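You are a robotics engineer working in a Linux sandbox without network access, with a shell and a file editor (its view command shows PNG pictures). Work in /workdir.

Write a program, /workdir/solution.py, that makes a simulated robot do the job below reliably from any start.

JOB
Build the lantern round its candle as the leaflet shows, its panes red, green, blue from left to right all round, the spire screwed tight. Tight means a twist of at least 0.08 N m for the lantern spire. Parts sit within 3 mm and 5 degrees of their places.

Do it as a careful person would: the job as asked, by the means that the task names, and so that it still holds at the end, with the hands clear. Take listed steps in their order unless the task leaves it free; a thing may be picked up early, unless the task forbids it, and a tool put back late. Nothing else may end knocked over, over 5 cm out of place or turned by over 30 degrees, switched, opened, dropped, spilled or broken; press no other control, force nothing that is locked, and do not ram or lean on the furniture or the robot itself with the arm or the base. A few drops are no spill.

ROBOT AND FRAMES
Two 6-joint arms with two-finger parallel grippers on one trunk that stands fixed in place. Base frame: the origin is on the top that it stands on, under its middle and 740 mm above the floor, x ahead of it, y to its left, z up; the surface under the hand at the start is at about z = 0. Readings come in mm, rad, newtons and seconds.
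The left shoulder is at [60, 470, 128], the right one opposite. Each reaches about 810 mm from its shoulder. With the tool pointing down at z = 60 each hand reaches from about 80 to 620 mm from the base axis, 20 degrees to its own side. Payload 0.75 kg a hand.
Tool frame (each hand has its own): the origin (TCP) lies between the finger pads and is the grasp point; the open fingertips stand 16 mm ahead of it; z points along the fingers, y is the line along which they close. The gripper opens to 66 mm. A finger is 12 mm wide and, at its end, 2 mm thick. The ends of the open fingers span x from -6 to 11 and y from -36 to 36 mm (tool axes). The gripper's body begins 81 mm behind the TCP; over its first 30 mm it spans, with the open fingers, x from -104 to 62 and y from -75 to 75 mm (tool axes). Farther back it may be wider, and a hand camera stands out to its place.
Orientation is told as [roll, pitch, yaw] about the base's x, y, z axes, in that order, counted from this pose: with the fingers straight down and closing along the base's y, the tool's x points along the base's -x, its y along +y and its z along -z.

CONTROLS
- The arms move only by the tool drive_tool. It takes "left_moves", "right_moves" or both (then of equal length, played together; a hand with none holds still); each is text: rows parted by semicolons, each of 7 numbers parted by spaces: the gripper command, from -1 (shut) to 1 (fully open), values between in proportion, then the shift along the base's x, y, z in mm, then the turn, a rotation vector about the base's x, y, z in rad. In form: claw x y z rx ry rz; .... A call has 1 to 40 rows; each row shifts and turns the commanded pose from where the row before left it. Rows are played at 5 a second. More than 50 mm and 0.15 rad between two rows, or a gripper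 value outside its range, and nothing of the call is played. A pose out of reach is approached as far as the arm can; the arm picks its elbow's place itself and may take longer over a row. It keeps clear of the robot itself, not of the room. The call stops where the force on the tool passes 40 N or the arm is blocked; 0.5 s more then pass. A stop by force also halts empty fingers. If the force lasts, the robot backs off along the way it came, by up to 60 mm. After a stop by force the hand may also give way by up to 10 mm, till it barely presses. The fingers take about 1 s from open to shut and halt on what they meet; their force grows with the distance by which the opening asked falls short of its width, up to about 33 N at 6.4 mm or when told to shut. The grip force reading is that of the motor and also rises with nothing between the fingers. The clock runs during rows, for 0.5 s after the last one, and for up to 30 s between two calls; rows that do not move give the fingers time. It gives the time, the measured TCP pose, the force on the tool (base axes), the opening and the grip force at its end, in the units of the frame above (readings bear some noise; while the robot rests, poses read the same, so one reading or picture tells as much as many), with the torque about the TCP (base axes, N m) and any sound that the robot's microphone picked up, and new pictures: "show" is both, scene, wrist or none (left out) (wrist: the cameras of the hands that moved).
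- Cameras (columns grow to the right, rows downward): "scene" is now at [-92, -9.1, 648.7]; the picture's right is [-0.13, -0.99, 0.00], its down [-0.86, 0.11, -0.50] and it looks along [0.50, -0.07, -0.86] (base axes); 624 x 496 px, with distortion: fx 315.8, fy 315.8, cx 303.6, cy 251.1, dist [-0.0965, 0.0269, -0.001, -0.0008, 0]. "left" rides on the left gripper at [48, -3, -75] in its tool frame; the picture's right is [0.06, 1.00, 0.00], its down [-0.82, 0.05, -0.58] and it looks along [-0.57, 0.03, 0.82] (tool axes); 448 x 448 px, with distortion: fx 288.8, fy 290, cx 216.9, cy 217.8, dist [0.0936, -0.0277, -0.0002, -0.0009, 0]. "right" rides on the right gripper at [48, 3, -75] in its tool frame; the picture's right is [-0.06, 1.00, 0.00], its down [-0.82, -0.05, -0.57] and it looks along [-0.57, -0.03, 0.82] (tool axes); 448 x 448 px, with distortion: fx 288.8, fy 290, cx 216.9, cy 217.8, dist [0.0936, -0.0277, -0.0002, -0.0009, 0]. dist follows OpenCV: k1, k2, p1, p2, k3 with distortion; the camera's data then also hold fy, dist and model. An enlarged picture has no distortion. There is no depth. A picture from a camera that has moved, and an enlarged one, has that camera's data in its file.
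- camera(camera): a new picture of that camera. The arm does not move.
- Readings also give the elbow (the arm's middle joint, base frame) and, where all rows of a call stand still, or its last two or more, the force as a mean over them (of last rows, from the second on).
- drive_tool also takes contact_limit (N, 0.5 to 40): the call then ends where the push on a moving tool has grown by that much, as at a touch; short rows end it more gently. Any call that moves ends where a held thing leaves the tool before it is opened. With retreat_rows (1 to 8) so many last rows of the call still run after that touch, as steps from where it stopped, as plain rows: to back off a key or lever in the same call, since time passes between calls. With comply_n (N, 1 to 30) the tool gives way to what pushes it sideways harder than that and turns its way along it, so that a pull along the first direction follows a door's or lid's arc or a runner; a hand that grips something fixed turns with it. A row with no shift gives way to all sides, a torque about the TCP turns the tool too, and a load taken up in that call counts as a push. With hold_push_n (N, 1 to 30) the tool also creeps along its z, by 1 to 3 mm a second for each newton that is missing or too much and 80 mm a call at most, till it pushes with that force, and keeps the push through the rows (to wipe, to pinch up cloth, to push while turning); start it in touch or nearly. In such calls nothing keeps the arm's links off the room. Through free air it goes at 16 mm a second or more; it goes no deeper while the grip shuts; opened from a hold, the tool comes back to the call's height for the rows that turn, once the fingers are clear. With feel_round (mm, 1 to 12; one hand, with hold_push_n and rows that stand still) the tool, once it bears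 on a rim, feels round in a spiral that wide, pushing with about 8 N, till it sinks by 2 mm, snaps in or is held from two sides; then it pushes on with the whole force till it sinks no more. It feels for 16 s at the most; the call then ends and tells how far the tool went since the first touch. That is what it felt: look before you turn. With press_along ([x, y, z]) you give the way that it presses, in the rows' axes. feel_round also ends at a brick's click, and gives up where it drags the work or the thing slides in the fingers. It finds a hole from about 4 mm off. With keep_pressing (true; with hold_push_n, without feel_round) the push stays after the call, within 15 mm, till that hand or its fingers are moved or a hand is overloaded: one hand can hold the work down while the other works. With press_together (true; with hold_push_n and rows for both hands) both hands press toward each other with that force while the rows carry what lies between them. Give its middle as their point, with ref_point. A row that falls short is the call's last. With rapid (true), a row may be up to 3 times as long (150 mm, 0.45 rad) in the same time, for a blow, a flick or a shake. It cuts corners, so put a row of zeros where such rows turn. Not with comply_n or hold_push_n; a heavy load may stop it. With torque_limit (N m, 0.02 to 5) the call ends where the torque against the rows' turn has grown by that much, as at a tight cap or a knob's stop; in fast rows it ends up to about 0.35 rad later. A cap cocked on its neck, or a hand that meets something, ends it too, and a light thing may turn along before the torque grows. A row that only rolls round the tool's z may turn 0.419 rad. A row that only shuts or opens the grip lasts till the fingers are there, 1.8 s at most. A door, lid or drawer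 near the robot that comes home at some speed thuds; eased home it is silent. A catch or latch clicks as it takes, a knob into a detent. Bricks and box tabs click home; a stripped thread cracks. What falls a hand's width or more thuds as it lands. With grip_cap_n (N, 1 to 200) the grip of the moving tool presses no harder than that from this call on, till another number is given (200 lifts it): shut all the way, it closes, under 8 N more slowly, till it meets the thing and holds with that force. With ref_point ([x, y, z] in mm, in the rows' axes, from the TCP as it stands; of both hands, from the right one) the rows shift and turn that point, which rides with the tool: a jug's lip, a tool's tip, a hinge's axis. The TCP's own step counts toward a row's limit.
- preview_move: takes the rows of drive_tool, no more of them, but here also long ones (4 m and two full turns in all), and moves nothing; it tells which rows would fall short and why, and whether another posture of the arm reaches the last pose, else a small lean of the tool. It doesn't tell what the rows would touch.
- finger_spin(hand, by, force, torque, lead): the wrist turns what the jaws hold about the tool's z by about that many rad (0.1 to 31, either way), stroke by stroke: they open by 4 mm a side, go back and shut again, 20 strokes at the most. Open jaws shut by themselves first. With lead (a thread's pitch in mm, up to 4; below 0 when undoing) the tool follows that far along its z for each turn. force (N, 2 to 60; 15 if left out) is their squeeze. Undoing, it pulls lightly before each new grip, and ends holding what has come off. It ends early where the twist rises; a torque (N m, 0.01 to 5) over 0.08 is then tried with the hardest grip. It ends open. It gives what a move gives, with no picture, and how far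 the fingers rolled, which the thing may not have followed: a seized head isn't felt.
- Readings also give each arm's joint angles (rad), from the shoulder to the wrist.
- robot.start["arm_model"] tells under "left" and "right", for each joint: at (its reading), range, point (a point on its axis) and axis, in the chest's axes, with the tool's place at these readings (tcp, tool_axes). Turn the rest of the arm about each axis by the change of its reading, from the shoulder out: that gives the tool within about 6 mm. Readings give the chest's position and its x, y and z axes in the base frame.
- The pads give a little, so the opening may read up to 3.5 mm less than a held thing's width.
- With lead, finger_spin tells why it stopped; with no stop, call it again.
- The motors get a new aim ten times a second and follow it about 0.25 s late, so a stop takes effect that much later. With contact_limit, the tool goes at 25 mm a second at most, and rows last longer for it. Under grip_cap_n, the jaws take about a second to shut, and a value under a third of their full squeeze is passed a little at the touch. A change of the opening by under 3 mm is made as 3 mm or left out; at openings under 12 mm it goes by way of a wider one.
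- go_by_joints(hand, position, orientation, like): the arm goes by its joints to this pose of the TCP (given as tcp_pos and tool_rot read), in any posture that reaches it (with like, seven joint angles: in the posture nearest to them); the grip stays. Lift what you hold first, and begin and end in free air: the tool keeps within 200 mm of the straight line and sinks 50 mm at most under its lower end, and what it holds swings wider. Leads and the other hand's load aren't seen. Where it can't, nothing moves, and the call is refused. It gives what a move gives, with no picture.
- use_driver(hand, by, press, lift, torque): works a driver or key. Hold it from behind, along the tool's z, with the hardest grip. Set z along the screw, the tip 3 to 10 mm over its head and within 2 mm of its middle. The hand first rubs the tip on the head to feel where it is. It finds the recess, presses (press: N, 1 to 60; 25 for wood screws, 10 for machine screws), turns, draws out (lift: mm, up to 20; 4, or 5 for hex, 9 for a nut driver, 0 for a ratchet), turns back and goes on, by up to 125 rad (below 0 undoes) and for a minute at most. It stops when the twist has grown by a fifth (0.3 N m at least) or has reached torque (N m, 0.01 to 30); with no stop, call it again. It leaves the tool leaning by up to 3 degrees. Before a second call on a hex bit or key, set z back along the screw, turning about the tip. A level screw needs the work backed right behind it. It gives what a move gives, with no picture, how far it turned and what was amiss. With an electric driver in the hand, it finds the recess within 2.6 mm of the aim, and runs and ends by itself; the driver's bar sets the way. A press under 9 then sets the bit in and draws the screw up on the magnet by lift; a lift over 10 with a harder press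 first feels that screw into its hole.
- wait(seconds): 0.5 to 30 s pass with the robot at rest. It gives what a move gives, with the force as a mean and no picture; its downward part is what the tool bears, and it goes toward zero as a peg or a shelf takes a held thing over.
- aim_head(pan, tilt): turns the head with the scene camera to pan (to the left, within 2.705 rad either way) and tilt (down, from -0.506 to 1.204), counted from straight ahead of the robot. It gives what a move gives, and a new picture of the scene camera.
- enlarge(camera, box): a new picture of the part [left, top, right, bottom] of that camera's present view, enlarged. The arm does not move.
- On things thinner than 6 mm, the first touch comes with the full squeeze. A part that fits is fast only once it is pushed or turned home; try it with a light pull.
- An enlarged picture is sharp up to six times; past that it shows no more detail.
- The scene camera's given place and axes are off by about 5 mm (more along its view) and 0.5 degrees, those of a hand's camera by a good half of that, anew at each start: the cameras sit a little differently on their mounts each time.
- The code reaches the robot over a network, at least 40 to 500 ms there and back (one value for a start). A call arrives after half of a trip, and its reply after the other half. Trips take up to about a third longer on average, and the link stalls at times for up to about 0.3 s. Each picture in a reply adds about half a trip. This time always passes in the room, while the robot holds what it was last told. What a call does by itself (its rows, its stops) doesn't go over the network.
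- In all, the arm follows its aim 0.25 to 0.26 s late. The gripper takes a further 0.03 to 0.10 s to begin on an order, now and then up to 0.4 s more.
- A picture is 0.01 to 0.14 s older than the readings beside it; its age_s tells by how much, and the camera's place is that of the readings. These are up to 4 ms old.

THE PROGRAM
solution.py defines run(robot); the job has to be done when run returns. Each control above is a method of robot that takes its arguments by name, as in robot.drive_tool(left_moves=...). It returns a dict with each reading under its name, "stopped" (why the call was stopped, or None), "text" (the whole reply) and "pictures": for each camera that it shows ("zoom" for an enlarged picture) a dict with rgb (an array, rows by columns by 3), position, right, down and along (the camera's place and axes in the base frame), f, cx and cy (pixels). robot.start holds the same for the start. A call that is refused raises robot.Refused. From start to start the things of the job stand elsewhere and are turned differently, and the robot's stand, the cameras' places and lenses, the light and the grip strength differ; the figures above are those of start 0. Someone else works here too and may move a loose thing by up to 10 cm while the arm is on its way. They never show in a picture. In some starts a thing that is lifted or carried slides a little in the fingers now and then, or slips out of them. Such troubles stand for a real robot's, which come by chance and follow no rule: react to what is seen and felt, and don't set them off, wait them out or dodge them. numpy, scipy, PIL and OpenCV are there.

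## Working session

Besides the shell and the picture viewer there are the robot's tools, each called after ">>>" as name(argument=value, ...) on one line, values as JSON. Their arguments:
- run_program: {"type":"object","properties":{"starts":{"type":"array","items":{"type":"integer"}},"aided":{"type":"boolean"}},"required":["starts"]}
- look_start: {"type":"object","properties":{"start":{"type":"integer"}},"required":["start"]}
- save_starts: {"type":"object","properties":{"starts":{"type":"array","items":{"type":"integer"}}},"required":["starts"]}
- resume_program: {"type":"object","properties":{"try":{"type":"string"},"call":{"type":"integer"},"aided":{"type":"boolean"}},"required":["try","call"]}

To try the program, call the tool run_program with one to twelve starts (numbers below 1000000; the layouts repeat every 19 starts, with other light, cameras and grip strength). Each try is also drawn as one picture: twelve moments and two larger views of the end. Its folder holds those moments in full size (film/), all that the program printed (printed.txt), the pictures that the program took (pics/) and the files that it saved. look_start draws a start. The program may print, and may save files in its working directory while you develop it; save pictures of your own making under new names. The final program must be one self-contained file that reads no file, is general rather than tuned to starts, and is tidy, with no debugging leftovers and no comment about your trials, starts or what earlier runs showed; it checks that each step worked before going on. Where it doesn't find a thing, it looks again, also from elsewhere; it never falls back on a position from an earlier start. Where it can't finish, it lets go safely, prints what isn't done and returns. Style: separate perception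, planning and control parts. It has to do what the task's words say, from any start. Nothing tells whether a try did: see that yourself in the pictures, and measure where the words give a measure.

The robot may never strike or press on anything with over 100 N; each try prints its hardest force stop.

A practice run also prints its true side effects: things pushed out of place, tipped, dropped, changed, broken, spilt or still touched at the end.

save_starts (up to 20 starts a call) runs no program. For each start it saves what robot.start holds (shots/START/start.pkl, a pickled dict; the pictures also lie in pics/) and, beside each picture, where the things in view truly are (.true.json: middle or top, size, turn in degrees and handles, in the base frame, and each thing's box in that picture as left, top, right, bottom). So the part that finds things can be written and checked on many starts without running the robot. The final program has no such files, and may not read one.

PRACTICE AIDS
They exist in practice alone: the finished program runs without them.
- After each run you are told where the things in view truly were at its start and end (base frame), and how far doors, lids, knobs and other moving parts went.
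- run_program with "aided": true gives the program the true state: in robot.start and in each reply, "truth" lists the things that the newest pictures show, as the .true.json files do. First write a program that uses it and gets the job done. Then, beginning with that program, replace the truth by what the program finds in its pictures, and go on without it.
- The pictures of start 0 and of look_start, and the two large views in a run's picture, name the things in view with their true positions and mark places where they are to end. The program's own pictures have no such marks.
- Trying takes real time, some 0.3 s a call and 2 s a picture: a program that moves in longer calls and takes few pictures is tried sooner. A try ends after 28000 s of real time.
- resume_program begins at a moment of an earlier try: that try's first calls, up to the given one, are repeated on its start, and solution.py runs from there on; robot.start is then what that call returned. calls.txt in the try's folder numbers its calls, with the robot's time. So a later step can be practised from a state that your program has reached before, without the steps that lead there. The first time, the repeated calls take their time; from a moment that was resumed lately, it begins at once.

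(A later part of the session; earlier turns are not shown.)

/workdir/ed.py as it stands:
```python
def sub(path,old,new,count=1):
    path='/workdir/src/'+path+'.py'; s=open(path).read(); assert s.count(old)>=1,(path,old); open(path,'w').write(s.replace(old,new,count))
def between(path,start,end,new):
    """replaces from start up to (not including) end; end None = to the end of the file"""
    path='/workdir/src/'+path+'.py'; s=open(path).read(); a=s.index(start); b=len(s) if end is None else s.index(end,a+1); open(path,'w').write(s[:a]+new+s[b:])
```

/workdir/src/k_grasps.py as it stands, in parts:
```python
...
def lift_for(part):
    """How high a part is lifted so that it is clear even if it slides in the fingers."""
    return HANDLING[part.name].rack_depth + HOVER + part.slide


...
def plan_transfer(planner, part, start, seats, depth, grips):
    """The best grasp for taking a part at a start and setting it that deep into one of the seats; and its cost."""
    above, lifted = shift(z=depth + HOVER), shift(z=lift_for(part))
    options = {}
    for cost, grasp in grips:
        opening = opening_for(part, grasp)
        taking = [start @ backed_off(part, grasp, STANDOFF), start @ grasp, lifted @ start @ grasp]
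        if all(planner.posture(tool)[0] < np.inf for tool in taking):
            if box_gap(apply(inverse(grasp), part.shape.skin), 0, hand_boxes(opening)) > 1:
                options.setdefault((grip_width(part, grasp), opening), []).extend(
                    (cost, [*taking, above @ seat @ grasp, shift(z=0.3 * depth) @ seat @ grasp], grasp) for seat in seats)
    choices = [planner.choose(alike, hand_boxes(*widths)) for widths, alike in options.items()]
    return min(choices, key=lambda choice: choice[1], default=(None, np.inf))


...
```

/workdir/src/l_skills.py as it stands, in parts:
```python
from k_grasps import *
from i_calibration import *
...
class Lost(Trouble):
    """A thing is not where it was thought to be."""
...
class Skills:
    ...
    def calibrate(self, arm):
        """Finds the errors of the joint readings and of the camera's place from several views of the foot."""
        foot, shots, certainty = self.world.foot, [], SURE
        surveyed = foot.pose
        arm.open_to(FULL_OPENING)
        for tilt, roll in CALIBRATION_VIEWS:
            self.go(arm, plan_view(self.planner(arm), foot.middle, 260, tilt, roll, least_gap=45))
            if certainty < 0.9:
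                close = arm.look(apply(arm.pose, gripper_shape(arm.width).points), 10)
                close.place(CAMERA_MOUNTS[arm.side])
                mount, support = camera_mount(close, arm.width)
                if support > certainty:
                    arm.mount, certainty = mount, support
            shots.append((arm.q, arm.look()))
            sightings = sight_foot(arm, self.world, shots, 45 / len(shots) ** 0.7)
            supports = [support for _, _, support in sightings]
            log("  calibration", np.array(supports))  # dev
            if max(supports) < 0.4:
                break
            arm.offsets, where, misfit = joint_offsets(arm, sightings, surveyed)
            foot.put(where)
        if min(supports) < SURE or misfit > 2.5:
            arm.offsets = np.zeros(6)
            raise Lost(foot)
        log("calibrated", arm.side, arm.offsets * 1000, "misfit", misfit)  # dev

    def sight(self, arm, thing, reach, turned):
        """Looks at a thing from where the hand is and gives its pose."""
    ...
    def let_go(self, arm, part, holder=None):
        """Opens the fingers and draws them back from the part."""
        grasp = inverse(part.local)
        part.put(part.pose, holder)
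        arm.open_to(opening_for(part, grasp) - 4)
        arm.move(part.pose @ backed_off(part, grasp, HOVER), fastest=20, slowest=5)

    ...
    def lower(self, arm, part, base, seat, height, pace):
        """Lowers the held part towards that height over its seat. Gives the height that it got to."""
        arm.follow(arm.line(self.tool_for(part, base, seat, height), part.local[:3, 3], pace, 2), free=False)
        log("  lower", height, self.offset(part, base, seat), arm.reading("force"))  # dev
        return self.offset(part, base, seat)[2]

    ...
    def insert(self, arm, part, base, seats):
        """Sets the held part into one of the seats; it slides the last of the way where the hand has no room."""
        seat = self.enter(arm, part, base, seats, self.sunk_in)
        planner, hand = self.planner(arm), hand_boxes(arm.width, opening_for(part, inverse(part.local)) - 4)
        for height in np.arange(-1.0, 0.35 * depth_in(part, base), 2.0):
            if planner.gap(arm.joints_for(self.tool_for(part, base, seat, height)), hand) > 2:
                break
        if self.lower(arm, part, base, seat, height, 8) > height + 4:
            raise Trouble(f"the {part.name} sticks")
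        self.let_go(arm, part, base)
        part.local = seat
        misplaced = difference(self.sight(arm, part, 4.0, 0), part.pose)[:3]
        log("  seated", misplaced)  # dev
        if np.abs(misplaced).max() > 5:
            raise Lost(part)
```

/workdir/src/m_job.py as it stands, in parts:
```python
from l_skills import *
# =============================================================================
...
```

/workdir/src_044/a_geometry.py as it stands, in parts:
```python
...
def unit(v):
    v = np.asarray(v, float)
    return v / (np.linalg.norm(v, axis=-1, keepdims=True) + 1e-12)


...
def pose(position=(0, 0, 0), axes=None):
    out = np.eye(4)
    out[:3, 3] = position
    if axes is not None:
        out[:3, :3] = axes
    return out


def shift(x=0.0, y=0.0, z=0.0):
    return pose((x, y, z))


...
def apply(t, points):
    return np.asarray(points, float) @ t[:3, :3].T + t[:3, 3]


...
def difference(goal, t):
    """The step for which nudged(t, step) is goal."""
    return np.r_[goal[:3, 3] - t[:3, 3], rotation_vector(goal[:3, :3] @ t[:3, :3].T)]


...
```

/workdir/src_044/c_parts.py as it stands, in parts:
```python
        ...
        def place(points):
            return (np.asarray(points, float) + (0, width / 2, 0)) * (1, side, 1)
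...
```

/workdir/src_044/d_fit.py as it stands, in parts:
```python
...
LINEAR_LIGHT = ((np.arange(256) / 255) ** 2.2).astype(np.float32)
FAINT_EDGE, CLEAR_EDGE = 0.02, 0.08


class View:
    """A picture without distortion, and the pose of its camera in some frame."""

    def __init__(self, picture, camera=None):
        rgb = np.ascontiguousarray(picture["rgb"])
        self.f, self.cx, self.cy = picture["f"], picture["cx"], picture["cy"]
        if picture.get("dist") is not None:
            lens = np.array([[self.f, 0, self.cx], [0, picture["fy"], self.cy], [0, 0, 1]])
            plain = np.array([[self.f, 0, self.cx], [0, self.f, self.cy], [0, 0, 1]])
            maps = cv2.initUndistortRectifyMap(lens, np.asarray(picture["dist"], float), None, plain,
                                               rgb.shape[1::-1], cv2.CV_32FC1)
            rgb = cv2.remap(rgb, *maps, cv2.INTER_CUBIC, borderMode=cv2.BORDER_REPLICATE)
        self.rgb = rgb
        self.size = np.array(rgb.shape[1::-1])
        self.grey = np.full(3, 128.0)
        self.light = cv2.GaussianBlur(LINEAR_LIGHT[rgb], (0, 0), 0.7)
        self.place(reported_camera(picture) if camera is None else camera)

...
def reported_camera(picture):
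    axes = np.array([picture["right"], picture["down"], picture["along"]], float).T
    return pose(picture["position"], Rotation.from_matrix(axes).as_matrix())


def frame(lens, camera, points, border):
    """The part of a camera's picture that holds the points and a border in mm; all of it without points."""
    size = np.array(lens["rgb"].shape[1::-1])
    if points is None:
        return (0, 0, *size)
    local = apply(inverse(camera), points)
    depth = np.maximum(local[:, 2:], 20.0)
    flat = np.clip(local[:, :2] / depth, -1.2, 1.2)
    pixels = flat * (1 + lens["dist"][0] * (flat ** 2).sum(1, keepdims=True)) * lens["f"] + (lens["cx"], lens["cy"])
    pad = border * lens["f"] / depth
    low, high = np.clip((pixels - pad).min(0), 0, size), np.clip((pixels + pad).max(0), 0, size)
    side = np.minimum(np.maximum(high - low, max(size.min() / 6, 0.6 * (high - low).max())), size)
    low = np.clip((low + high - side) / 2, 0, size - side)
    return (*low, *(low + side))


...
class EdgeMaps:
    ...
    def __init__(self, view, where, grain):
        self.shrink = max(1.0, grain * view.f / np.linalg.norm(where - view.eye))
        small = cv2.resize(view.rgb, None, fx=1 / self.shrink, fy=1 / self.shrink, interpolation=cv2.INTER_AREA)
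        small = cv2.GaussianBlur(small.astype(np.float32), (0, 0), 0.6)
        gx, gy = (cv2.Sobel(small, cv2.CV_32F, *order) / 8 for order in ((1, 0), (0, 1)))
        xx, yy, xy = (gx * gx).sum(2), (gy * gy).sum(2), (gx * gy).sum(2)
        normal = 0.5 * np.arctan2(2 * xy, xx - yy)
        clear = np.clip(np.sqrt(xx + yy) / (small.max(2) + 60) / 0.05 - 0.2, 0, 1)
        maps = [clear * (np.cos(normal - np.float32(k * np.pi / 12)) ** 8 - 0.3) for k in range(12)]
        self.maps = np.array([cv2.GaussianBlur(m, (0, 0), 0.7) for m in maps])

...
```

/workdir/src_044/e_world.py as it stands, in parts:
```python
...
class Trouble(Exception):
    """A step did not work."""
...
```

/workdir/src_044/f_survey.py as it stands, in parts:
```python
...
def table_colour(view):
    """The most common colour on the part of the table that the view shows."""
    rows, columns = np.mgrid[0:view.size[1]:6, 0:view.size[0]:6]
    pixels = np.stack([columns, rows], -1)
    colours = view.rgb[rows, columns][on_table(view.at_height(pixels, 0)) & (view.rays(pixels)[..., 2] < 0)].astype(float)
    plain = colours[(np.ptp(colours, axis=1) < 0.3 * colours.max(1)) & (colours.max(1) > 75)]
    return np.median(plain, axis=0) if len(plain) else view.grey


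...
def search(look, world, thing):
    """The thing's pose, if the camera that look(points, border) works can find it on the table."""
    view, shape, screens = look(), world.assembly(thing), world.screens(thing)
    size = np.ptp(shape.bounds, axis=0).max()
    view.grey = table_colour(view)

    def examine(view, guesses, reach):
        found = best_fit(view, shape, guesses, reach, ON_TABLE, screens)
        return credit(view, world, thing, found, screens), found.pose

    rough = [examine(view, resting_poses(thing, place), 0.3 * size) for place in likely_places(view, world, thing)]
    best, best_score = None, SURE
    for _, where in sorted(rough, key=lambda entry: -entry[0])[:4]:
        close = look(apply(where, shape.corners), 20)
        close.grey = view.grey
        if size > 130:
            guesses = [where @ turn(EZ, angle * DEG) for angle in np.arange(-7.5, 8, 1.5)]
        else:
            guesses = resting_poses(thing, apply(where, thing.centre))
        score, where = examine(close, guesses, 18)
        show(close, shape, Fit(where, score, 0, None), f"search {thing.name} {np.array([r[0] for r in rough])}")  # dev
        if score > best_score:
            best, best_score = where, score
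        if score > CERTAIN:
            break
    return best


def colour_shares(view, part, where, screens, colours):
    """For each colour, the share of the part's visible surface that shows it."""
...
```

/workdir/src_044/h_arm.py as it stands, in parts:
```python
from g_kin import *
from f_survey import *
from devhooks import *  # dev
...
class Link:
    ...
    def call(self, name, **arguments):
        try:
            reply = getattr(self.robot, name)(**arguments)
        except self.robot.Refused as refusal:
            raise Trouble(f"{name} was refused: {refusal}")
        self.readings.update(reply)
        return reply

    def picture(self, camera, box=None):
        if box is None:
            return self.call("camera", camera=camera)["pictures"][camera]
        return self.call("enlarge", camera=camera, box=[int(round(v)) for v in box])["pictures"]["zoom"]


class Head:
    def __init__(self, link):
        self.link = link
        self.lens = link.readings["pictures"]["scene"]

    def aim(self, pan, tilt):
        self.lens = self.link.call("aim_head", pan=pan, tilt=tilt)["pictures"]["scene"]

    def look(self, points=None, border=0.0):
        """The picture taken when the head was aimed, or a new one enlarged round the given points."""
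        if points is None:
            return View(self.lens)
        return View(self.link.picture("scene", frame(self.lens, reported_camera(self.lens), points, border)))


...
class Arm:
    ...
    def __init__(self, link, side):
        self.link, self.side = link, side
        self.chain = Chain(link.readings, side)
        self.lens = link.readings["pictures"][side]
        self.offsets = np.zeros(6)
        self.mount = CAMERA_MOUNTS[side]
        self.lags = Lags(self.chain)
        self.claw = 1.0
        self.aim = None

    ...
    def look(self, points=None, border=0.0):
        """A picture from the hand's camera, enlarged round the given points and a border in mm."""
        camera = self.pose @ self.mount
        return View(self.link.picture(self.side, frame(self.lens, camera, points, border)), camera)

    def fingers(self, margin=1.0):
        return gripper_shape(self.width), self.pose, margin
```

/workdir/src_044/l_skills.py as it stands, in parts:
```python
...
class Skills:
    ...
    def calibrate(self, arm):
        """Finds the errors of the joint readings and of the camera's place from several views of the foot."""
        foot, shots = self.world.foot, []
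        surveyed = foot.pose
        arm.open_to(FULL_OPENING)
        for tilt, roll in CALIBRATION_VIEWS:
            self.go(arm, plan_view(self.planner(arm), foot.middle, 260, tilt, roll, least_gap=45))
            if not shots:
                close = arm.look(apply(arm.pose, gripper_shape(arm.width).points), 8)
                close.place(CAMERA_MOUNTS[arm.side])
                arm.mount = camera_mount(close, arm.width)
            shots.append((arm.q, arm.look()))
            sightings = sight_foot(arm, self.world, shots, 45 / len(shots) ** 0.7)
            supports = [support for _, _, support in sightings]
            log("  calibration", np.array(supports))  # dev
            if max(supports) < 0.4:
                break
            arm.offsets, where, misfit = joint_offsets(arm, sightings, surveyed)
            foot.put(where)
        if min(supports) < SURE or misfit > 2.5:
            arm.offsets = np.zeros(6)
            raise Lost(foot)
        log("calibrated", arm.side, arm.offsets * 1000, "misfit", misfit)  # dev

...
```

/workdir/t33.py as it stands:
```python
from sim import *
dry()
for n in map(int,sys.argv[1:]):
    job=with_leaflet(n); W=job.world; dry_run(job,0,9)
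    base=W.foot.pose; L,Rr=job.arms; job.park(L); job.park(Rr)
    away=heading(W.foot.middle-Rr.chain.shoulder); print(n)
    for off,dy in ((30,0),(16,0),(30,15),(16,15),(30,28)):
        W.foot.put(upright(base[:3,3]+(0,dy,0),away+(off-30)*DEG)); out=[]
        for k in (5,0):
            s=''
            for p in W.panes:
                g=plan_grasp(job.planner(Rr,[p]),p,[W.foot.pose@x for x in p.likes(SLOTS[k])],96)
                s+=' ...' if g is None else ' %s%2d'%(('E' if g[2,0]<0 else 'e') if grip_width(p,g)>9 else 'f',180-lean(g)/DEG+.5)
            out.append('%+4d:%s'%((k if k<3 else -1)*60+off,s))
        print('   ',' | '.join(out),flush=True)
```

View /workdir/view/a.png

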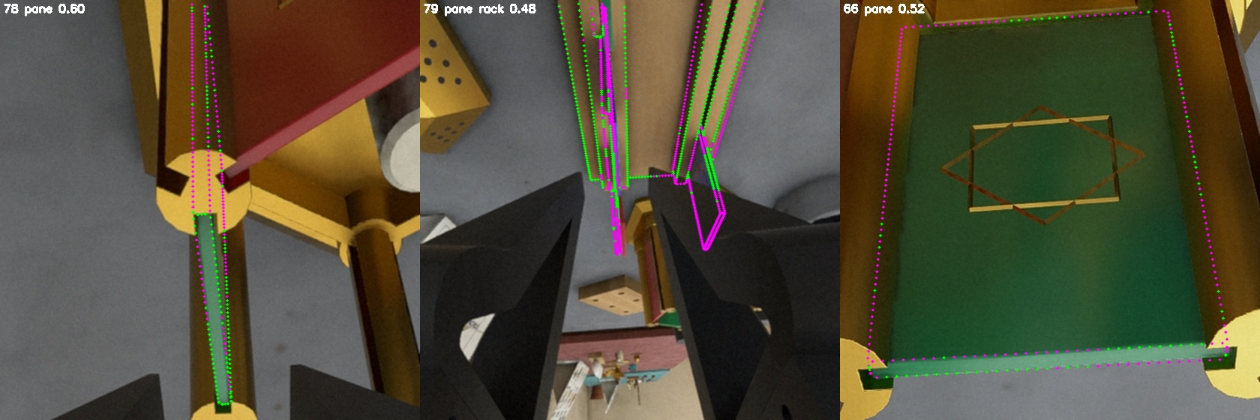

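```bash
cd /workdir && grep -n "grey\|View(" src/*.py | cut -c1-150 && python - <<'EOF'
from ed import *
sub('d_fit','''FAINT_EDGE, CLEAR_EDGE = 0.02, 0.08
''','''FAINT_EDGE, CLEAR_EDGE = 0.02, 0.08
USUAL_GREY = np.full(3, 115.0)
''')
sub('d_fit','''    """A picture without distortion, and the pose of its camera in some frame."""

    def __init__(self, picture, camera=None):''','''    """A picture without distortion, the pose of its camera in some frame, and the table's colour in it."""

    def __init__(self, picture, camera=None, grey=USUAL_GREY):''')
sub('d_fit','''        self.grey = np.full(3, 128.0)
        self.light = cv2.GaussianBlur(LINEAR_LIGHT[rgb], (0, 0), 0.7)
''','''        self.grey, self.gain = grey, float(USUAL_GREY.mean() / grey.mean())
        self.light = cv2.GaussianBlur(LINEAR_LIGHT[rgb], (0, 0), 0.7) * self.gain ** 2.2
''')
sub('d_fit','''        small = cv2.GaussianBlur(small.astype(np.float32), (0, 0), 0.6)''','''        small = cv2.GaussianBlur(small.astype(np.float32), (0, 0), 0.6) * view.gain''')
sub('f_survey','''    plain = colours[(np.ptp(colours, axis=1) < 0.3 * colours.max(1)) & (colours.max(1) > 75)]
    return np.median(plain, axis=0) if len(plain) else view.grey''','''    plain = colours[np.ptp(colours, axis=1) < 0.3 * colours.max(1)]
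    return np.percentile(plain, 60, axis=0) if len(plain) > 50 else view.grey''')
sub('f_survey','''    view.grey = table_colour(view)
''','')
sub('f_survey','''        close.grey = view.grey
''','')
sub('h_arm','''        self.lens = link.readings["pictures"]["scene"]

    def aim(self, pan, tilt):
        self.lens = self.link.call("aim_head", pan=pan, tilt=tilt)["pictures"]["scene"]
''','''        self.lens = link.readings["pictures"]["scene"]
        self.grey = USUAL_GREY

    def aim(self, pan, tilt):
        self.lens = self.link.call("aim_head", pan=pan, tilt=tilt)["pictures"]["scene"]
        self.grey = table_colour(View(self.lens))
''')
sub('h_arm','''        if points is None:
            return View(self.lens)
        return View(self.link.picture("scene", frame(self.lens, reported_camera(self.lens), points, border)))''',
'''        if points is None:
            return View(self.lens, grey=self.grey)
        box = frame(self.lens, reported_camera(self.lens), points, border)
        return View(self.link.picture("scene", box), grey=self.grey)''')
sub('h_arm','''        self.mount = CAMERA_MOUNTS[side]
''','''        self.mount, self.grey = CAMERA_MOUNTS[side], USUAL_GREY
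''')
sub('h_arm','''frame(self.lens, camera, points, border)), camera)''','''frame(self.lens, camera, points, border)), camera, self.grey)''')
sub('l_skills','''            if certainty < 0.9:
''','''            if not shots:
                arm.grey = table_colour(arm.look())
                log("  grey", arm.grey)  # dev
            if certainty < 0.9:
''')
between('l_skills','''        if self.lower(arm, part, base, seat, height, 8) > height + 4:''',None,'''        if all(self.lower(arm, part, base, seat, height - push, 8) > height + 4 for push in (0, 4)):
            raise Trouble(f"the {part.name} sticks")
        self.let_go(arm, part, base)
        part.local = seat
        self.check_seat(arm, part)

    def check_seat(self, arm, part):
        """Looks whether a part that was let go is in its place. A pane that faces the camera shows it by its colour."""
        if part.name == "pane" and abs(part.pose[:3, 1] @ unit(apply(arm.pose, arm.mount[:3, 3]) - part.middle)) > 0.3:
            view, screens = arm.look(apply(part.pose, part.shape.corners), 4), self.world.screens(part) + [arm.fingers()]
            log("  share", colour_shares(view, part, part.pose, screens, [part.colour]))  # dev
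            if colour_shares(view, part, part.pose, screens, [part.colour])[0] > 0.65:
                return
        misplaced = difference(self.sight(arm, part, 4.0, 0), part.pose)[:3]
        log("  seated", misplaced)  # dev
        if np.abs(misplaced).max() > 5:
            raise Lost(part)
''')
sub('k_grasps','''    above, lifted = shift(z=depth + HOVER), shift(z=lift_for(part))''','''    above, lifted = shift(z=depth + 2 * HOVER), shift(z=lift_for(part))''')
EOF
grep -n "def pane_shape" -A8 src/c_parts.py; python t33.py 12 9
```

```text
src/d_fit.py:25:        self.grey = np.full(3, 128.0)
src/f_survey.py:25:    return np.median(plain, axis=0) if len(plain) else view.grey
src/f_survey.py:29:    """Which pixels have this colour, with the table's colour taken as grey."""
src/f_survey.py:30:    balanced = cv2.GaussianBlur(view.rgb.astype(np.float32), (0, 0), 0.8) / view.grey.astype(np.float32)
src/f_survey.py:97:    view.grey = table_colour(view)
src/f_survey.py:107:        close.grey = view.grey
src/h_arm.py:50:            return View(self.lens)
src/h_arm.py:51:        return View(self.link.picture("scene", frame(self.lens, reported_camera(self.lens), points, border)))
src/h_arm.py:255:        return View(self.link.picture(self.side, frame(self.lens, camera, points, border)), camera)
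63:def pane_shape():
64-    """Origin under the middle; x runs along the width. Seen edge-on, its corners tell the most."""
65-    shape = Shape(1.5)
66-    shape.box((-PANE_WIDTH / 2, -PANE_THICKNESS / 2, 0), (PANE_WIDTH / 2, PANE_THICKNESS / 2, PANE_HEIGHT))
67-    for x in (-PANE_WIDTH / 2, PANE_WIDTH / 2):
68-        for z in (0, PANE_HEIGHT):
69-            shape.line((x, -0.9, z), (x, 0.9, z), weight=5, spacing=0.6)
70-    return shape
71-
12
     -30: E24 E24 E24 E24 E24 E24 |  +30: E24 E24 E24 E24 E24 E24
     -44: f24 f24 f24 f24 f24 f24 |  +16: E24 E24 E24 E24 E24 E24
     -30: E30 E30 E30 E30 E30 E30 |  +30: E30 E30 E30 E30 E30 E30
     -44: E30 f32 E30 E30 f32 E30 |  +16: E30 E30 E30 E30 E30 E30
     -30: E30 E30 E30 E30 E30 E30 |  +30: E30 E30 E30 E30 E30 E30
9
     -30: f24 f24 f24 f24 f24 f24 |  +30: f24 f24 f24 f24 f24 f24
     -44: f16 f16 f16 f16 f16 f16 |  +16: E18 E18 E18 E18 E18 E18
     -30: E18 E18 E18 E18 E18 E18 |  +30: E18 E18 E18 E18 E18 E18
     -44: f16 f16 f16 f16 f16 f16 |  +16: E18 E18 E18 E18 E18 E18
     -30: E24 E24 E24 E24 E24 E24 |  +30: E24 E24 E24 E24 E24 E24
```

```bash
cd /workdir && grep -A9 "at pane.*tilt \(2[6-9]\|3\)" runs/048_*/log.txt | grep "tilt\|foot sup\|width" | cut -c1-130 | head
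```

```text
runs/048_start107/log.txt: 409.0 c196 at pane [ 1.05 -1.28 -0.64 -0.46 -0.03 -0.17] tilt 31.83
runs/048_start107/log.txt- 411.1 c197 width 50.80
runs/048_start107/log.txt- 425.1 c203 [53] foot sup 0.98 n 124 [ 1.1  -1.11 -0.2   0.02 -0.11  0.48]
runs/048_start107/log.txt: 446.3 c215 at pane [-0.61 -0.26 -0.27  0.09  0.13 -0.13] tilt 28.06
runs/048_start107/log.txt- 448.4 c216 width 50.80
runs/048_start107/log.txt- 461.7 c222 [58] foot sup 0.91 n 145 [-0.26  1.22  0.13 -0.02 -0.12 -0.21]
```

>>> run_program(starts=[97,209,213,239,206,220,253,217,236,255])

```text
start 97: the program ran to its end; ended at 995 s after 555 calls; force stops 0; side effects: none; picture: runs/052_start97/film.png
truly, at the start (base frame, mm): lantern foot middle [211.0, 90.0, 17.0], turned 52.0 degrees; candle stub middle [458.0, 276.0, 30.0], turned 98.0 degrees; lantern post middle [340.0, 412.0, 66.0], turned -16.0 degrees; lantern post middle [324.0, 354.0, 66.0], turned -16.0 degrees; lantern post middle [308.0, 296.0, 66.0], turned -16.0 degrees; lantern post middle [397.0, 396.0, 66.0], turned -16.0 degrees; lantern post middle [381.0, 338.0, 66.0], turned -16.0 degrees; lantern post middle [365.0, 280.0, 66.0], turned -16.0 degrees; red pane middle [182.0, -171.0, 57.0], turned -112.0 degrees; green pane middle [216.0, -274.0, 57.0], turned -112.0 degrees; blue pane middle [213.0, -96.0, 57.0], turned -112.0 degrees; red pane middle [278.0, -122.0, 57.0], turned -112.0 degrees; green pane middle [151.0, -247.0, 57.0], turned -112.0 degrees; blue pane middle [247.0, -198.0, 57.0], turned -112.0 degrees; lantern roof middle [505.0, -114.0, 40.0], turned 20.0 degrees; lantern spire middle [195.0, 354.0, 14.0], turned -179.0 degrees
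truly, at the end (base frame, mm): lantern foot middle [164.0, 60.0, 17.0], turned 59.0 degrees; candle stub middle [165.0, 59.0, 46.0], turned 126.0 degrees; lantern post middle [114.0, 90.0, 73.0], turned -91.0 degrees; lantern post middle [112.0, 31.0, 73.0], turned -152.0 degrees; lantern post middle [164.0, 0.0, 73.0], turned -92.0 degrees; lantern post middle [166.0, 119.0, 73.0], turned -151.0 degrees; lantern post middle [217.0, 89.0, 73.0], turned 149.0 degrees; lantern post middle [216.0, 29.0, 73.0], turned -31.0 degrees; red pane middle [192.0, 103.0, 80.0], turned 149.0 degrees; green pane middle [140.0, 104.0, 80.0], turned -151.0 degrees; red pane middle [138.0, 15.0, 80.0], turned -32.0 degrees; blue pane middle [113.0, 60.0, 80.0], turned -92.0 degrees; lantern roof middle [166.0, 59.0, 160.0], turned 58.0 degrees; lantern spire middle [166.0, 59.0, 212.0], turned -77.0 degrees; post block middle [353.0, 346.0, 13.0], turned -106.0 degrees; pane block middle [214.0, -184.0, 14.0], turned -112.0 degrees
Trouble: the candle is not where it was.
Trouble: the right arm was held up (stopped in row 6 (right hand): the held thing left the tool; the commanded pose is now the measured one).
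Trouble: the roof is not where it was.
Trouble: the right arm was held up (stopped in row 6 (right hand): the held thing left the tool; the commanded pose is now the measured one).
Trouble: the left arm was held up (stopped in row 7 (left hand): the held thing left the tool; the commanded pose is now the measured one).
The lantern is built.

start 209: the program ran to its end; ended at 1052 s after 473 calls; force stops 0; side effects: none; picture: runs/052_start209/film.png
truly, at the start (base frame, mm): lantern foot middle [207.0, 67.0, 17.0], turned -107.0 degrees; candle stub middle [135.0, -138.0, 30.0], turned -128.0 degrees; lantern post middle [204.0, 327.0, 66.0], turned 15.0 degrees; lantern post middle [219.0, 269.0, 66.0], turned 15.0 degrees; lantern post middle [234.0, 211.0, 66.0], turned 15.0 degrees; lantern post middle [262.0, 343.0, 66.0], turned 15.0 degrees; lantern post middle [277.0, 285.0, 66.0], turned 15.0 degrees; lantern post middle [292.0, 227.0, 66.0], turned 15.0 degrees; red pane middle [219.0, -301.0, 57.0], turned -124.0 degrees; green pane middle [231.0, -408.0, 57.0], turned -124.0 degrees; blue pane middle [264.0, -233.0, 57.0], turned -124.0 degrees; red pane middle [322.0, -271.0, 57.0], turned -124.0 degrees; green pane middle [173.0, -369.0, 57.0], turned -124.0 degrees; blue pane middle [277.0, -340.0, 57.0], turned -124.0 degrees; lantern roof middle [499.0, -228.0, 40.0], turned 82.0 degrees; lantern spire middle [79.0, 208.0, 14.0], turned -166.0 degrees
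truly, at the end (base frame, mm): lantern foot middle [173.0, -20.0, 17.0], turned -96.0 degrees; lantern post middle [233.0, -27.0, 73.0], turned -127.0 degrees; lantern post middle [197.0, -75.0, 73.0], turned -67.0 degrees; lantern post middle [149.0, 35.0, 73.0], turned -7.0 degrees; lantern post middle [114.0, -13.0, 73.0], turned -67.0 degrees; lantern post middle [138.0, -68.0, 73.0], turned -127.0 degrees; blue pane middle [215.0, -51.0, 80.0], turned -127.0 degrees; red pane middle [126.0, -40.0, 80.0], turned -67.0 degrees; green pane middle [167.0, -71.0, 80.0], turned 173.0 degrees; blue pane middle [132.0, 11.0, 80.0], turned -127.0 degrees; lantern roof middle [174.0, -19.0, 160.0], turned 84.0 degrees; lantern spire middle [174.0, -19.0, 212.0], turned 170.0 degrees; pane block middle [247.0, -320.0, 14.0], turned -124.0 degrees; post block middle [248.0, 277.0, 13.0], turned -75.0 degrees; leaflet middle [505.0, 167.0, 133.0], turned -84.0 degrees
Trouble: the foot is not where it was.
The lantern is built.

start 213: the program ran to its end; ended at 833 s after 427 calls; force stops 0; side effects: none; picture: runs/052_start213/film.png
truly, at the start (base frame, mm): lantern foot middle [254.0, 27.0, 17.0], turned 120.0 degrees; candle stub middle [360.0, -170.0, 30.0], turned 95.0 degrees; lantern post middle [353.0, 317.0, 66.0], turned 4.0 degrees; lantern post middle [357.0, 258.0, 66.0], turned 4.0 degrees; lantern post middle [361.0, 198.0, 66.0], turned 4.0 degrees; lantern post middle [412.0, 322.0, 66.0], turned 4.0 degrees; lantern post middle [417.0, 262.0, 66.0], turned 4.0 degrees; lantern post middle [421.0, 202.0, 66.0], turned 4.0 degrees; red pane middle [240.0, -334.0, 57.0], turned -98.0 degrees; green pane middle [297.0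, -425.0, 57.0], turned -98.0 degrees; blue pane middle [251.0, -253.0, 57.0], turned -98.0 degrees; red pane middle [320.0, -262.0, 57.0], turned -98.0 degrees; green pane middle [228.0, -415.0, 57.0], turned -98.0 degrees; blue pane middle [309.0, -344.0, 57.0], turned -98.0 degrees; lantern roof middle [560.0, -301.0, 40.0], turned 70.0 degrees; lantern spire middle [126.0, 197.0, 14.0], turned -169.0 degrees
truly, at the end (base frame, mm): lantern foot middle [191.0, -19.0, 17.0], turned 131.0 degrees; lantern post middle [135.0, 0.0, 73.0], turned -80.0 degrees; lantern post middle [146.0, -59.0, 73.0], turned -140.0 degrees; lantern post middle [203.0, -78.0, 73.0], turned -79.0 degrees; lantern post middle [180.0, 40.0, 73.0], turned -20.0 degrees; lantern post middle [248.0, -39.0, 73.0], turned -139.0 degrees; blue pane middle [225.0, -59.0, 80.0], turned -139.0 degrees; red pane middle [141.0, -29.0, 80.0], turned -80.0 degrees; green pane middle [174.0, -68.0, 80.0], turned -19.0 degrees; blue pane middle [157.0, 20.0, 80.0], turned -140.0 degrees; lantern roof middle [191.0, -20.0, 160.0], turned 129.0 degrees; lantern spire middle [191.0, -20.0, 212.0], turned -172.0 degrees; pane block middle [274.0, -339.0, 14.0], turned -98.0 degrees; post block middle [387.0, 260.0, 13.0], turned -86.0 degrees
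The lantern is built.

start 239: the program ran to its end; ended at 994 s after 404 calls; force stops 0; side effects: none; picture: runs/052_start239/film.png
truly, at the start (base frame, mm): lantern foot middle [195.0, -107.0, 17.0], turned -5.0 degrees; candle stub middle [348.0, 355.0, 30.0], turned -104.0 degrees; lantern post middle [348.0, 149.0, 66.0], turned 5.0 degrees; lantern post middle [353.0, 89.0, 66.0], turned 5.0 degrees; lantern post middle [359.0, 29.0, 66.0], turned 5.0 degrees; lantern post middle [407.0, 155.0, 66.0], turned 5.0 degrees; lantern post middle [413.0, 95.0, 66.0], turned 5.0 degrees; lantern post middle [419.0, 35.0, 66.0], turned 5.0 degrees; red pane middle [297.0, -398.0, 57.0], turned -88.0 degrees; green pane middle [370.0, -477.0, 57.0], turned -88.0 degrees; blue pane middle [294.0, -316.0, 57.0], turned -88.0 degrees; red pane middle [364.0, -313.0, 57.0], turned -88.0 degrees; green pane middle [300.0, -480.0, 57.0], turned -88.0 degrees; blue pane middle [367.0, -395.0, 57.0], turned -88.0 degrees; lantern roof middle [522.0, -295.0, 40.0], turned -152.0 degrees; lantern spire middle [193.0, 103.0, 14.0], turned -53.0 degrees
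truly, at the end (base frame, mm): lantern foot middle [183.0, -33.0, 17.0], turned 4.0 degrees; candle stub middle [183.0, -34.0, 46.0], turned -69.0 degrees; lantern post middle [179.0, 26.0, 73.0], turned -26.0 degrees; lantern post middle [129.0, -7.0, 73.0], turned -87.0 degrees; lantern post middle [132.0, -66.0, 73.0], turned -26.0 degrees; green pane middle [154.0, 10.0, 80.0], turned -147.0 degrees; blue pane middle [131.0, -36.0, 80.0], turned 93.0 degrees; lantern roof middle [183.0, -34.0, 160.0], turned -116.0 degrees; lantern spire middle [422.0, -17.0, 10.0], turned 130.0 degrees; pane block middle [331.0, -396.0, 14.0], turned -88.0 degrees
Trouble: the right arm was held up (stopped in row 7 (right hand): the held thing left the tool; the commanded pose is now the measured one).
Trouble: the right arm has no grasp for the spire.
Trouble: the right arm has no grasp for the spire.
Trouble: the right arm has no grasp for the spire.
Trouble: the right arm has no grasp for the spire.
Trouble: the right arm has no grasp for the spire.
Trouble: the right arm has no grasp for the spire.
Not done: screw the spire tight; centre the roof

start 206: the program ran to its end; ended at 954 s after 434 calls; force stops 0; side effects: none; picture: runs/052_start206/film.png
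truly, at the start (base frame, mm): lantern foot middle [325.0, 91.0, 17.0], turned -123.0 degrees; candle stub middle [164.0, 47.0, 30.0], turned 72.0 degrees; lantern post middle [324.0, 424.0, 66.0], turned 32.0 degrees; lantern post middle [356.0, 373.0, 66.0], turned 32.0 degrees; lantern post middle [387.0, 322.0, 66.0], turned 32.0 degrees; lantern post middle [375.0, 456.0, 66.0], turned 32.0 degrees; lantern post middle [406.0, 405.0, 66.0], turned 32.0 degrees; lantern post middle [438.0, 354.0, 66.0], turned 32.0 degrees; red pane middle [224.0, -267.0, 57.0], turned -61.0 degrees; green pane middle [324.0, -305.0, 57.0], turned -61.0 degrees; blue pane middle [184.0, -195.0, 57.0], turned -61.0 degrees; red pane middle [246.0, -162.0, 57.0], turned -61.0 degrees; green pane middle [263.0, -339.0, 57.0], turned -61.0 degrees; blue pane middle [285.0, -234.0, 57.0], turned -61.0 degrees; lantern roof middle [513.0, -175.0, 40.0], turned -62.0 degrees; lantern spire middle [123.0, 246.0, 14.0], turned 41.0 degrees
truly, at the end (base frame, mm): lantern foot middle [187.0, -20.0, 17.0], turned -112.0 degrees; lantern post middle [234.0, 17.0, 73.0], turned 38.0 degrees; lantern post middle [243.0, -42.0, 73.0], turned -142.0 degrees; lantern post middle [196.0, -79.0, 73.0], turned -83.0 degrees; lantern post middle [179.0, 39.0, 73.0], turned -22.0 degrees; lantern post middle [131.0, 2.0, 73.0], turned 38.0 degrees; lantern post middle [140.0, -57.0, 73.0], turned -142.0 degrees; green pane middle [168.0, -68.0, 80.0], turned -22.0 degrees; blue pane middle [220.0, -60.0, 80.0], turned 37.0 degrees; red pane middle [136.0, -27.0, 80.0], turned 99.0 degrees; blue pane middle [155.0, 20.0, 80.0], turned -142.0 degrees; lantern roof middle [188.0, -19.0, 160.0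], turned -51.0 degrees; lantern spire middle [188.0, -19.0, 212.0], turned 156.0 degrees; post block middle [381.0, 389.0, 13.0], turned -58.0 degrees; pane block middle [253.0, -251.0, 14.0], turned -61.0 degrees
Trouble: the spire is not where it was.
The lantern is built.

start 220: the program ran to its end; ended at 860 s after 431 calls; force stops 0; side effects: none; picture: runs/052_start220/film.png
truly, at the start (base frame, mm): lantern foot middle [195.0, -107.0, 17.0], turned -5.0 degrees; candle stub middle [348.0, 356.0, 30.0], turned -104.0 degrees; lantern post middle [348.0, 149.0, 66.0], turned 6.0 degrees; lantern post middle [353.0, 89.0, 66.0], turned 6.0 degrees; lantern post middle [359.0, 29.0, 66.0], turned 6.0 degrees; lantern post middle [407.0, 155.0, 66.0], turned 6.0 degrees; lantern post middle [413.0, 95.0, 66.0], turned 6.0 degrees; lantern post middle [419.0, 35.0, 66.0], turned 6.0 degrees; red pane middle [297.0, -398.0, 57.0], turned -88.0 degrees; green pane middle [370.0, -477.0, 57.0], turned -88.0 degrees; blue pane middle [294.0, -316.0, 57.0], turned -88.0 degrees; red pane middle [364.0, -313.0, 57.0], turned -88.0 degrees; green pane middle [300.0, -479.0, 57.0], turned -88.0 degrees; blue pane middle [367.0, -395.0, 57.0], turned -88.0 degrees; lantern roof middle [522.0, -295.0, 40.0], turned -152.0 degrees; lantern spire middle [193.0, 103.0, 14.0], turned -53.0 degrees
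truly, at the end (base frame, mm): lantern foot middle [180.0, -34.0, 17.0], turned -13.0 degrees; candle stub middle [180.0, -34.0, 46.0], turned -147.0 degrees; lantern post middle [224.0, -75.0, 73.0], turned -164.0 degrees; lantern post middle [166.0, -93.0, 73.0], turned 17.0 degrees; lantern post middle [136.0, 7.0, 73.0], turned -103.0 degrees; lantern post middle [122.0, -52.0, 73.0], turned -43.0 degrees; green pane middle [144.0, -73.0, 80.0], turned -42.0 degrees; blue pane middle [194.0, -84.0, 80.0], turned 17.0 degrees; red pane middle [129.0, -22.0, 80.0], turned 77.0 degrees; lantern roof middle [180.0, -34.0, 160.0], turned -134.0 degrees; lantern spire middle [180.0, -34.0, 212.0], turned -8.0 degrees; pane block middle [329.0, -396.0, 14.0], turned -88.0 degrees
The lantern is built.

start 253: the program ran to its end; ended at 826 s after 437 calls; force stops 0; side effects: none; picture: runs/052_start253/film.png
truly, at the start (base frame, mm): lantern foot middle [207.0, -76.0, 17.0], turned 126.0 degrees; candle stub middle [352.0, 80.0, 30.0], turned 99.0 degrees; lantern post middle [373.0, 332.0, 66.0], turned -2.0 degrees; lantern post middle [371.0, 272.0, 66.0], turned -2.0 degrees; lantern post middle [368.0, 212.0, 66.0], turned -2.0 degrees; lantern post middle [433.0, 329.0, 66.0], turned -2.0 degrees; lantern post middle [431.0, 269.0, 66.0], turned -2.0 degrees; lantern post middle [428.0, 210.0, 66.0], turned -2.0 degrees; red pane middle [204.0, -390.0, 57.0], turned -59.0 degrees; green pane middle [306.0, -424.0, 57.0], turned -59.0 degrees; blue pane middle [161.0, -320.0, 57.0], turned -59.0 degrees; red pane middle [221.0, -284.0, 57.0], turned -59.0 degrees; green pane middle [246.0, -460.0, 57.0], turned -59.0 degrees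; blue pane middle [264.0, -354.0, 57.0], turned -59.0 degrees; lantern roof middle [505.0, -290.0, 40.0], turned 87.0 degrees; lantern spire middle [273.0, 218.0, 14.0], turned -57.0 degrees
truly, at the end (base frame, mm): lantern foot middle [188.0, -29.0, 17.0], turned 122.0 degrees; candle stub middle [188.0, -30.0, 46.0], turned 70.0 degrees; lantern post middle [135.0, -1.0, 73.0], turned -89.0 degrees; lantern post middle [137.0, -61.0, 73.0], turned -29.0 degrees; lantern post middle [190.0, -89.0, 73.0], turned -89.0 degrees; lantern post middle [186.0, 31.0, 73.0], turned -29.0 degrees; lantern post middle [241.0, -58.0, 73.0], turned -149.0 degrees; green pane middle [163.0, -75.0, 80.0], turned -29.0 degrees; blue pane middle [215.0, -74.0, 80.0], turned 31.0 degrees; red pane middle [136.0, -30.0, 80.0], turned 91.0 degrees; blue pane middle [161.0, 15.0, 80.0], turned -149.0 degrees; lantern roof middle [188.0, -29.0, 160.0], turned 120.0 degrees; lantern spire middle [188.0, -29.0, 212.0], turned 129.0 degrees; pane block middle [232.0, -373.0, 14.0], turned -59.0 degrees; post block middle [400.0, 271.0, 13.0], turned -92.0 degrees
The lantern is built.

start 217: the program ran to its end; ended at 817 s after 446 calls; force stops 0; side effects: none; picture: runs/052_start217/film.png
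truly, at the start (base frame, mm): lantern foot middle [229.0, -106.0, 17.0], turned 112.0 degrees; candle stub middle [209.0, 39.0, 30.0], turned 158.0 degrees; lantern post middle [283.0, 164.0, 66.0], turned 35.0 degrees; lantern post middle [317.0, 115.0, 66.0], turned 35.0 degrees; lantern post middle [352.0, 66.0, 66.0], turned 35.0 degrees; lantern post middle [332.0, 199.0, 66.0], turned 35.0 degrees; lantern post middle [366.0, 150.0, 66.0], turned 35.0 degrees; lantern post middle [401.0, 101.0, 66.0], turned 35.0 degrees; red pane middle [210.0, -432.0, 57.0], turned -72.0 degrees; green pane middle [302.0, -489.0, 57.0], turned -72.0 degrees; blue pane middle [186.0, -354.0, 57.0], turned -72.0 degrees; red pane middle [252.0, -333.0, 57.0], turned -72.0 degrees; green pane middle [235.0, -511.0, 57.0], turned -72.0 degrees; blue pane middle [277.0, -411.0, 57.0], turned -72.0 degrees; lantern roof middle [504.0, -311.0, 40.0], turned 40.0 degrees; lantern spire middle [163.0, 88.0, 14.0], turned 93.0 degrees
truly, at the end (base frame, mm): lantern foot middle [196.0, -25.0, 17.0], turned 113.0 degrees; lantern post middle [140.0, -48.0, 73.0], turned 82.0 degrees; lantern post middle [243.0, -62.0, 73.0], turned -158.0 degrees; lantern post middle [188.0, -85.0, 73.0], turned 22.0 degrees; lantern post middle [204.0, 34.0, 73.0], turned -38.0 degrees; lantern post middle [148.0, 11.0, 73.0], turned 142.0 degrees; green pane middle [164.0, -66.0, 80.0], turned -38.0 degrees; blue pane middle [215.0, -73.0, 80.0], turned 22.0 degrees; red pane middle [145.0, -18.0, 80.0], turned 82.0 degrees; lantern roof middle [196.0, -25.0, 160.0], turned -10.0 degrees; lantern spire middle [196.0, -25.0, 212.0], turned 80.0 degrees; pane block middle [242.0, -422.0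, 14.0], turned -72.0 degrees
Trouble: the foot is not where it was.
The lantern is built.

start 236: the program ran to its end; ended at 884 s after 479 calls; force stops 0; side effects: none; picture: runs/052_start236/film.png
truly, at the start (base frame, mm): lantern foot middle [229.0, -106.0, 17.0], turned 112.0 degrees; candle stub middle [209.0, 39.0, 30.0], turned 158.0 degrees; lantern post middle [283.0, 164.0, 66.0], turned 35.0 degrees; lantern post middle [317.0, 115.0, 66.0], turned 35.0 degrees; lantern post middle [352.0, 67.0, 66.0], turned 35.0 degrees; lantern post middle [331.0, 199.0, 66.0], turned 35.0 degrees; lantern post middle [366.0, 150.0, 66.0], turned 35.0 degrees; lantern post middle [401.0, 101.0, 66.0], turned 35.0 degrees; red pane middle [211.0, -432.0, 57.0], turned -72.0 degrees; green pane middle [302.0, -489.0, 57.0], turned -72.0 degrees; blue pane middle [186.0, -354.0, 57.0], turned -72.0 degrees; red pane middle [252.0, -333.0, 57.0], turned -72.0 degrees; green pane middle [235.0, -510.0, 57.0], turned -72.0 degrees; blue pane middle [277.0, -411.0, 57.0], turned -72.0 degrees; lantern roof middle [504.0, -310.0, 40.0], turned 40.0 degrees; lantern spire middle [163.0, 88.0, 14.0], turned 93.0 degrees
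truly, at the end (base frame, mm): lantern foot middle [180.0, -27.0, 17.0], turned 121.0 degrees; lantern post middle [128.0, -58.0, 73.0], turned 92.0 degrees; lantern post middle [232.0, -56.0, 73.0], turned -149.0 degrees; lantern post middle [181.0, -86.0, 73.0], turned 31.0 degrees; lantern post middle [178.0, 33.0, 73.0], turned 91.0 degrees; lantern post middle [127.0, 2.0, 73.0], turned 31.0 degrees; green pane middle [206.0, -71.0, 80.0], turned 31.0 degrees; red pane middle [155.0, -72.0, 80.0], turned -28.0 degrees; green pane middle [153.0, 18.0, 80.0], turned -149.0 degrees; blue pane middle [128.0, -27.0, 80.0], turned 91.0 degrees; lantern roof middle [179.0, -27.0, 160.0], turned 60.0 degrees; lantern spire middle [179.0, -27.0, 212.0], turned -62.0 degrees; pane block middle [242.0, -422.0, 14.0], turned -73.0 degrees
The lantern is built.

start 255: the program ran to its end; ended at 1017 s after 444 calls; force stops 0; side effects: none; picture: runs/052_start255/film.png
truly, at the start (base frame, mm): lantern foot middle [229.0, -106.0, 17.0], turned 112.0 degrees; candle stub middle [209.0, 39.0, 30.0], turned 158.0 degrees; lantern post middle [283.0, 164.0, 66.0], turned 35.0 degrees; lantern post middle [317.0, 115.0, 66.0], turned 35.0 degrees; lantern post middle [352.0, 66.0, 66.0], turned 35.0 degrees; lantern post middle [332.0, 199.0, 66.0], turned 35.0 degrees; lantern post middle [366.0, 150.0, 66.0], turned 35.0 degrees; lantern post middle [401.0, 101.0, 66.0], turned 35.0 degrees; red pane middle [210.0, -432.0, 57.0], turned -72.0 degrees; green pane middle [302.0, -489.0, 57.0], turned -72.0 degrees; blue pane middle [186.0, -354.0, 57.0], turned -72.0 degrees; red pane middle [252.0, -333.0, 57.0], turned -72.0 degrees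; green pane middle [235.0, -511.0, 57.0], turned -72.0 degrees; blue pane middle [277.0, -411.0, 57.0], turned -72.0 degrees; lantern roof middle [504.0, -311.0, 40.0], turned 40.0 degrees; lantern spire middle [163.0, 88.0, 14.0], turned 93.0 degrees
truly, at the end (base frame, mm): lantern foot middle [183.0, -26.0, 17.0], turned 121.0 degrees; lantern post middle [132.0, -57.0, 73.0], turned 90.0 degrees; lantern post middle [235.0, -56.0, 73.0], turned -149.0 degrees; lantern post middle [184.0, -87.0, 73.0], turned 30.0 degrees; lantern post middle [182.0, 33.0, 73.0], turned 90.0 degrees; lantern post middle [131.0, 3.0, 73.0], turned 30.0 degrees; lantern post middle [234.0, 4.0, 73.0], turned 30.0 degrees; green pane middle [209.0, -71.0, 80.0], turned 31.0 degrees; red pane middle [157.0, -72.0, 80.0], turned -30.0 degrees; green pane middle [157.0, 18.0, 80.0], turned 30.0 degrees; blue pane middle [131.0, -27.0, 80.0], turned 90.0 degrees; lantern roof middle [182.0, -27.0, 160.0], turned 60.0 degrees; lantern spire middle [182.0, -27.0, 212.0], turned 176.0 degrees; pane block middle [243.0, -422.0, 14.0], turned -73.0 degrees
Trouble: the spire is not where it was.
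The lantern is built.
```

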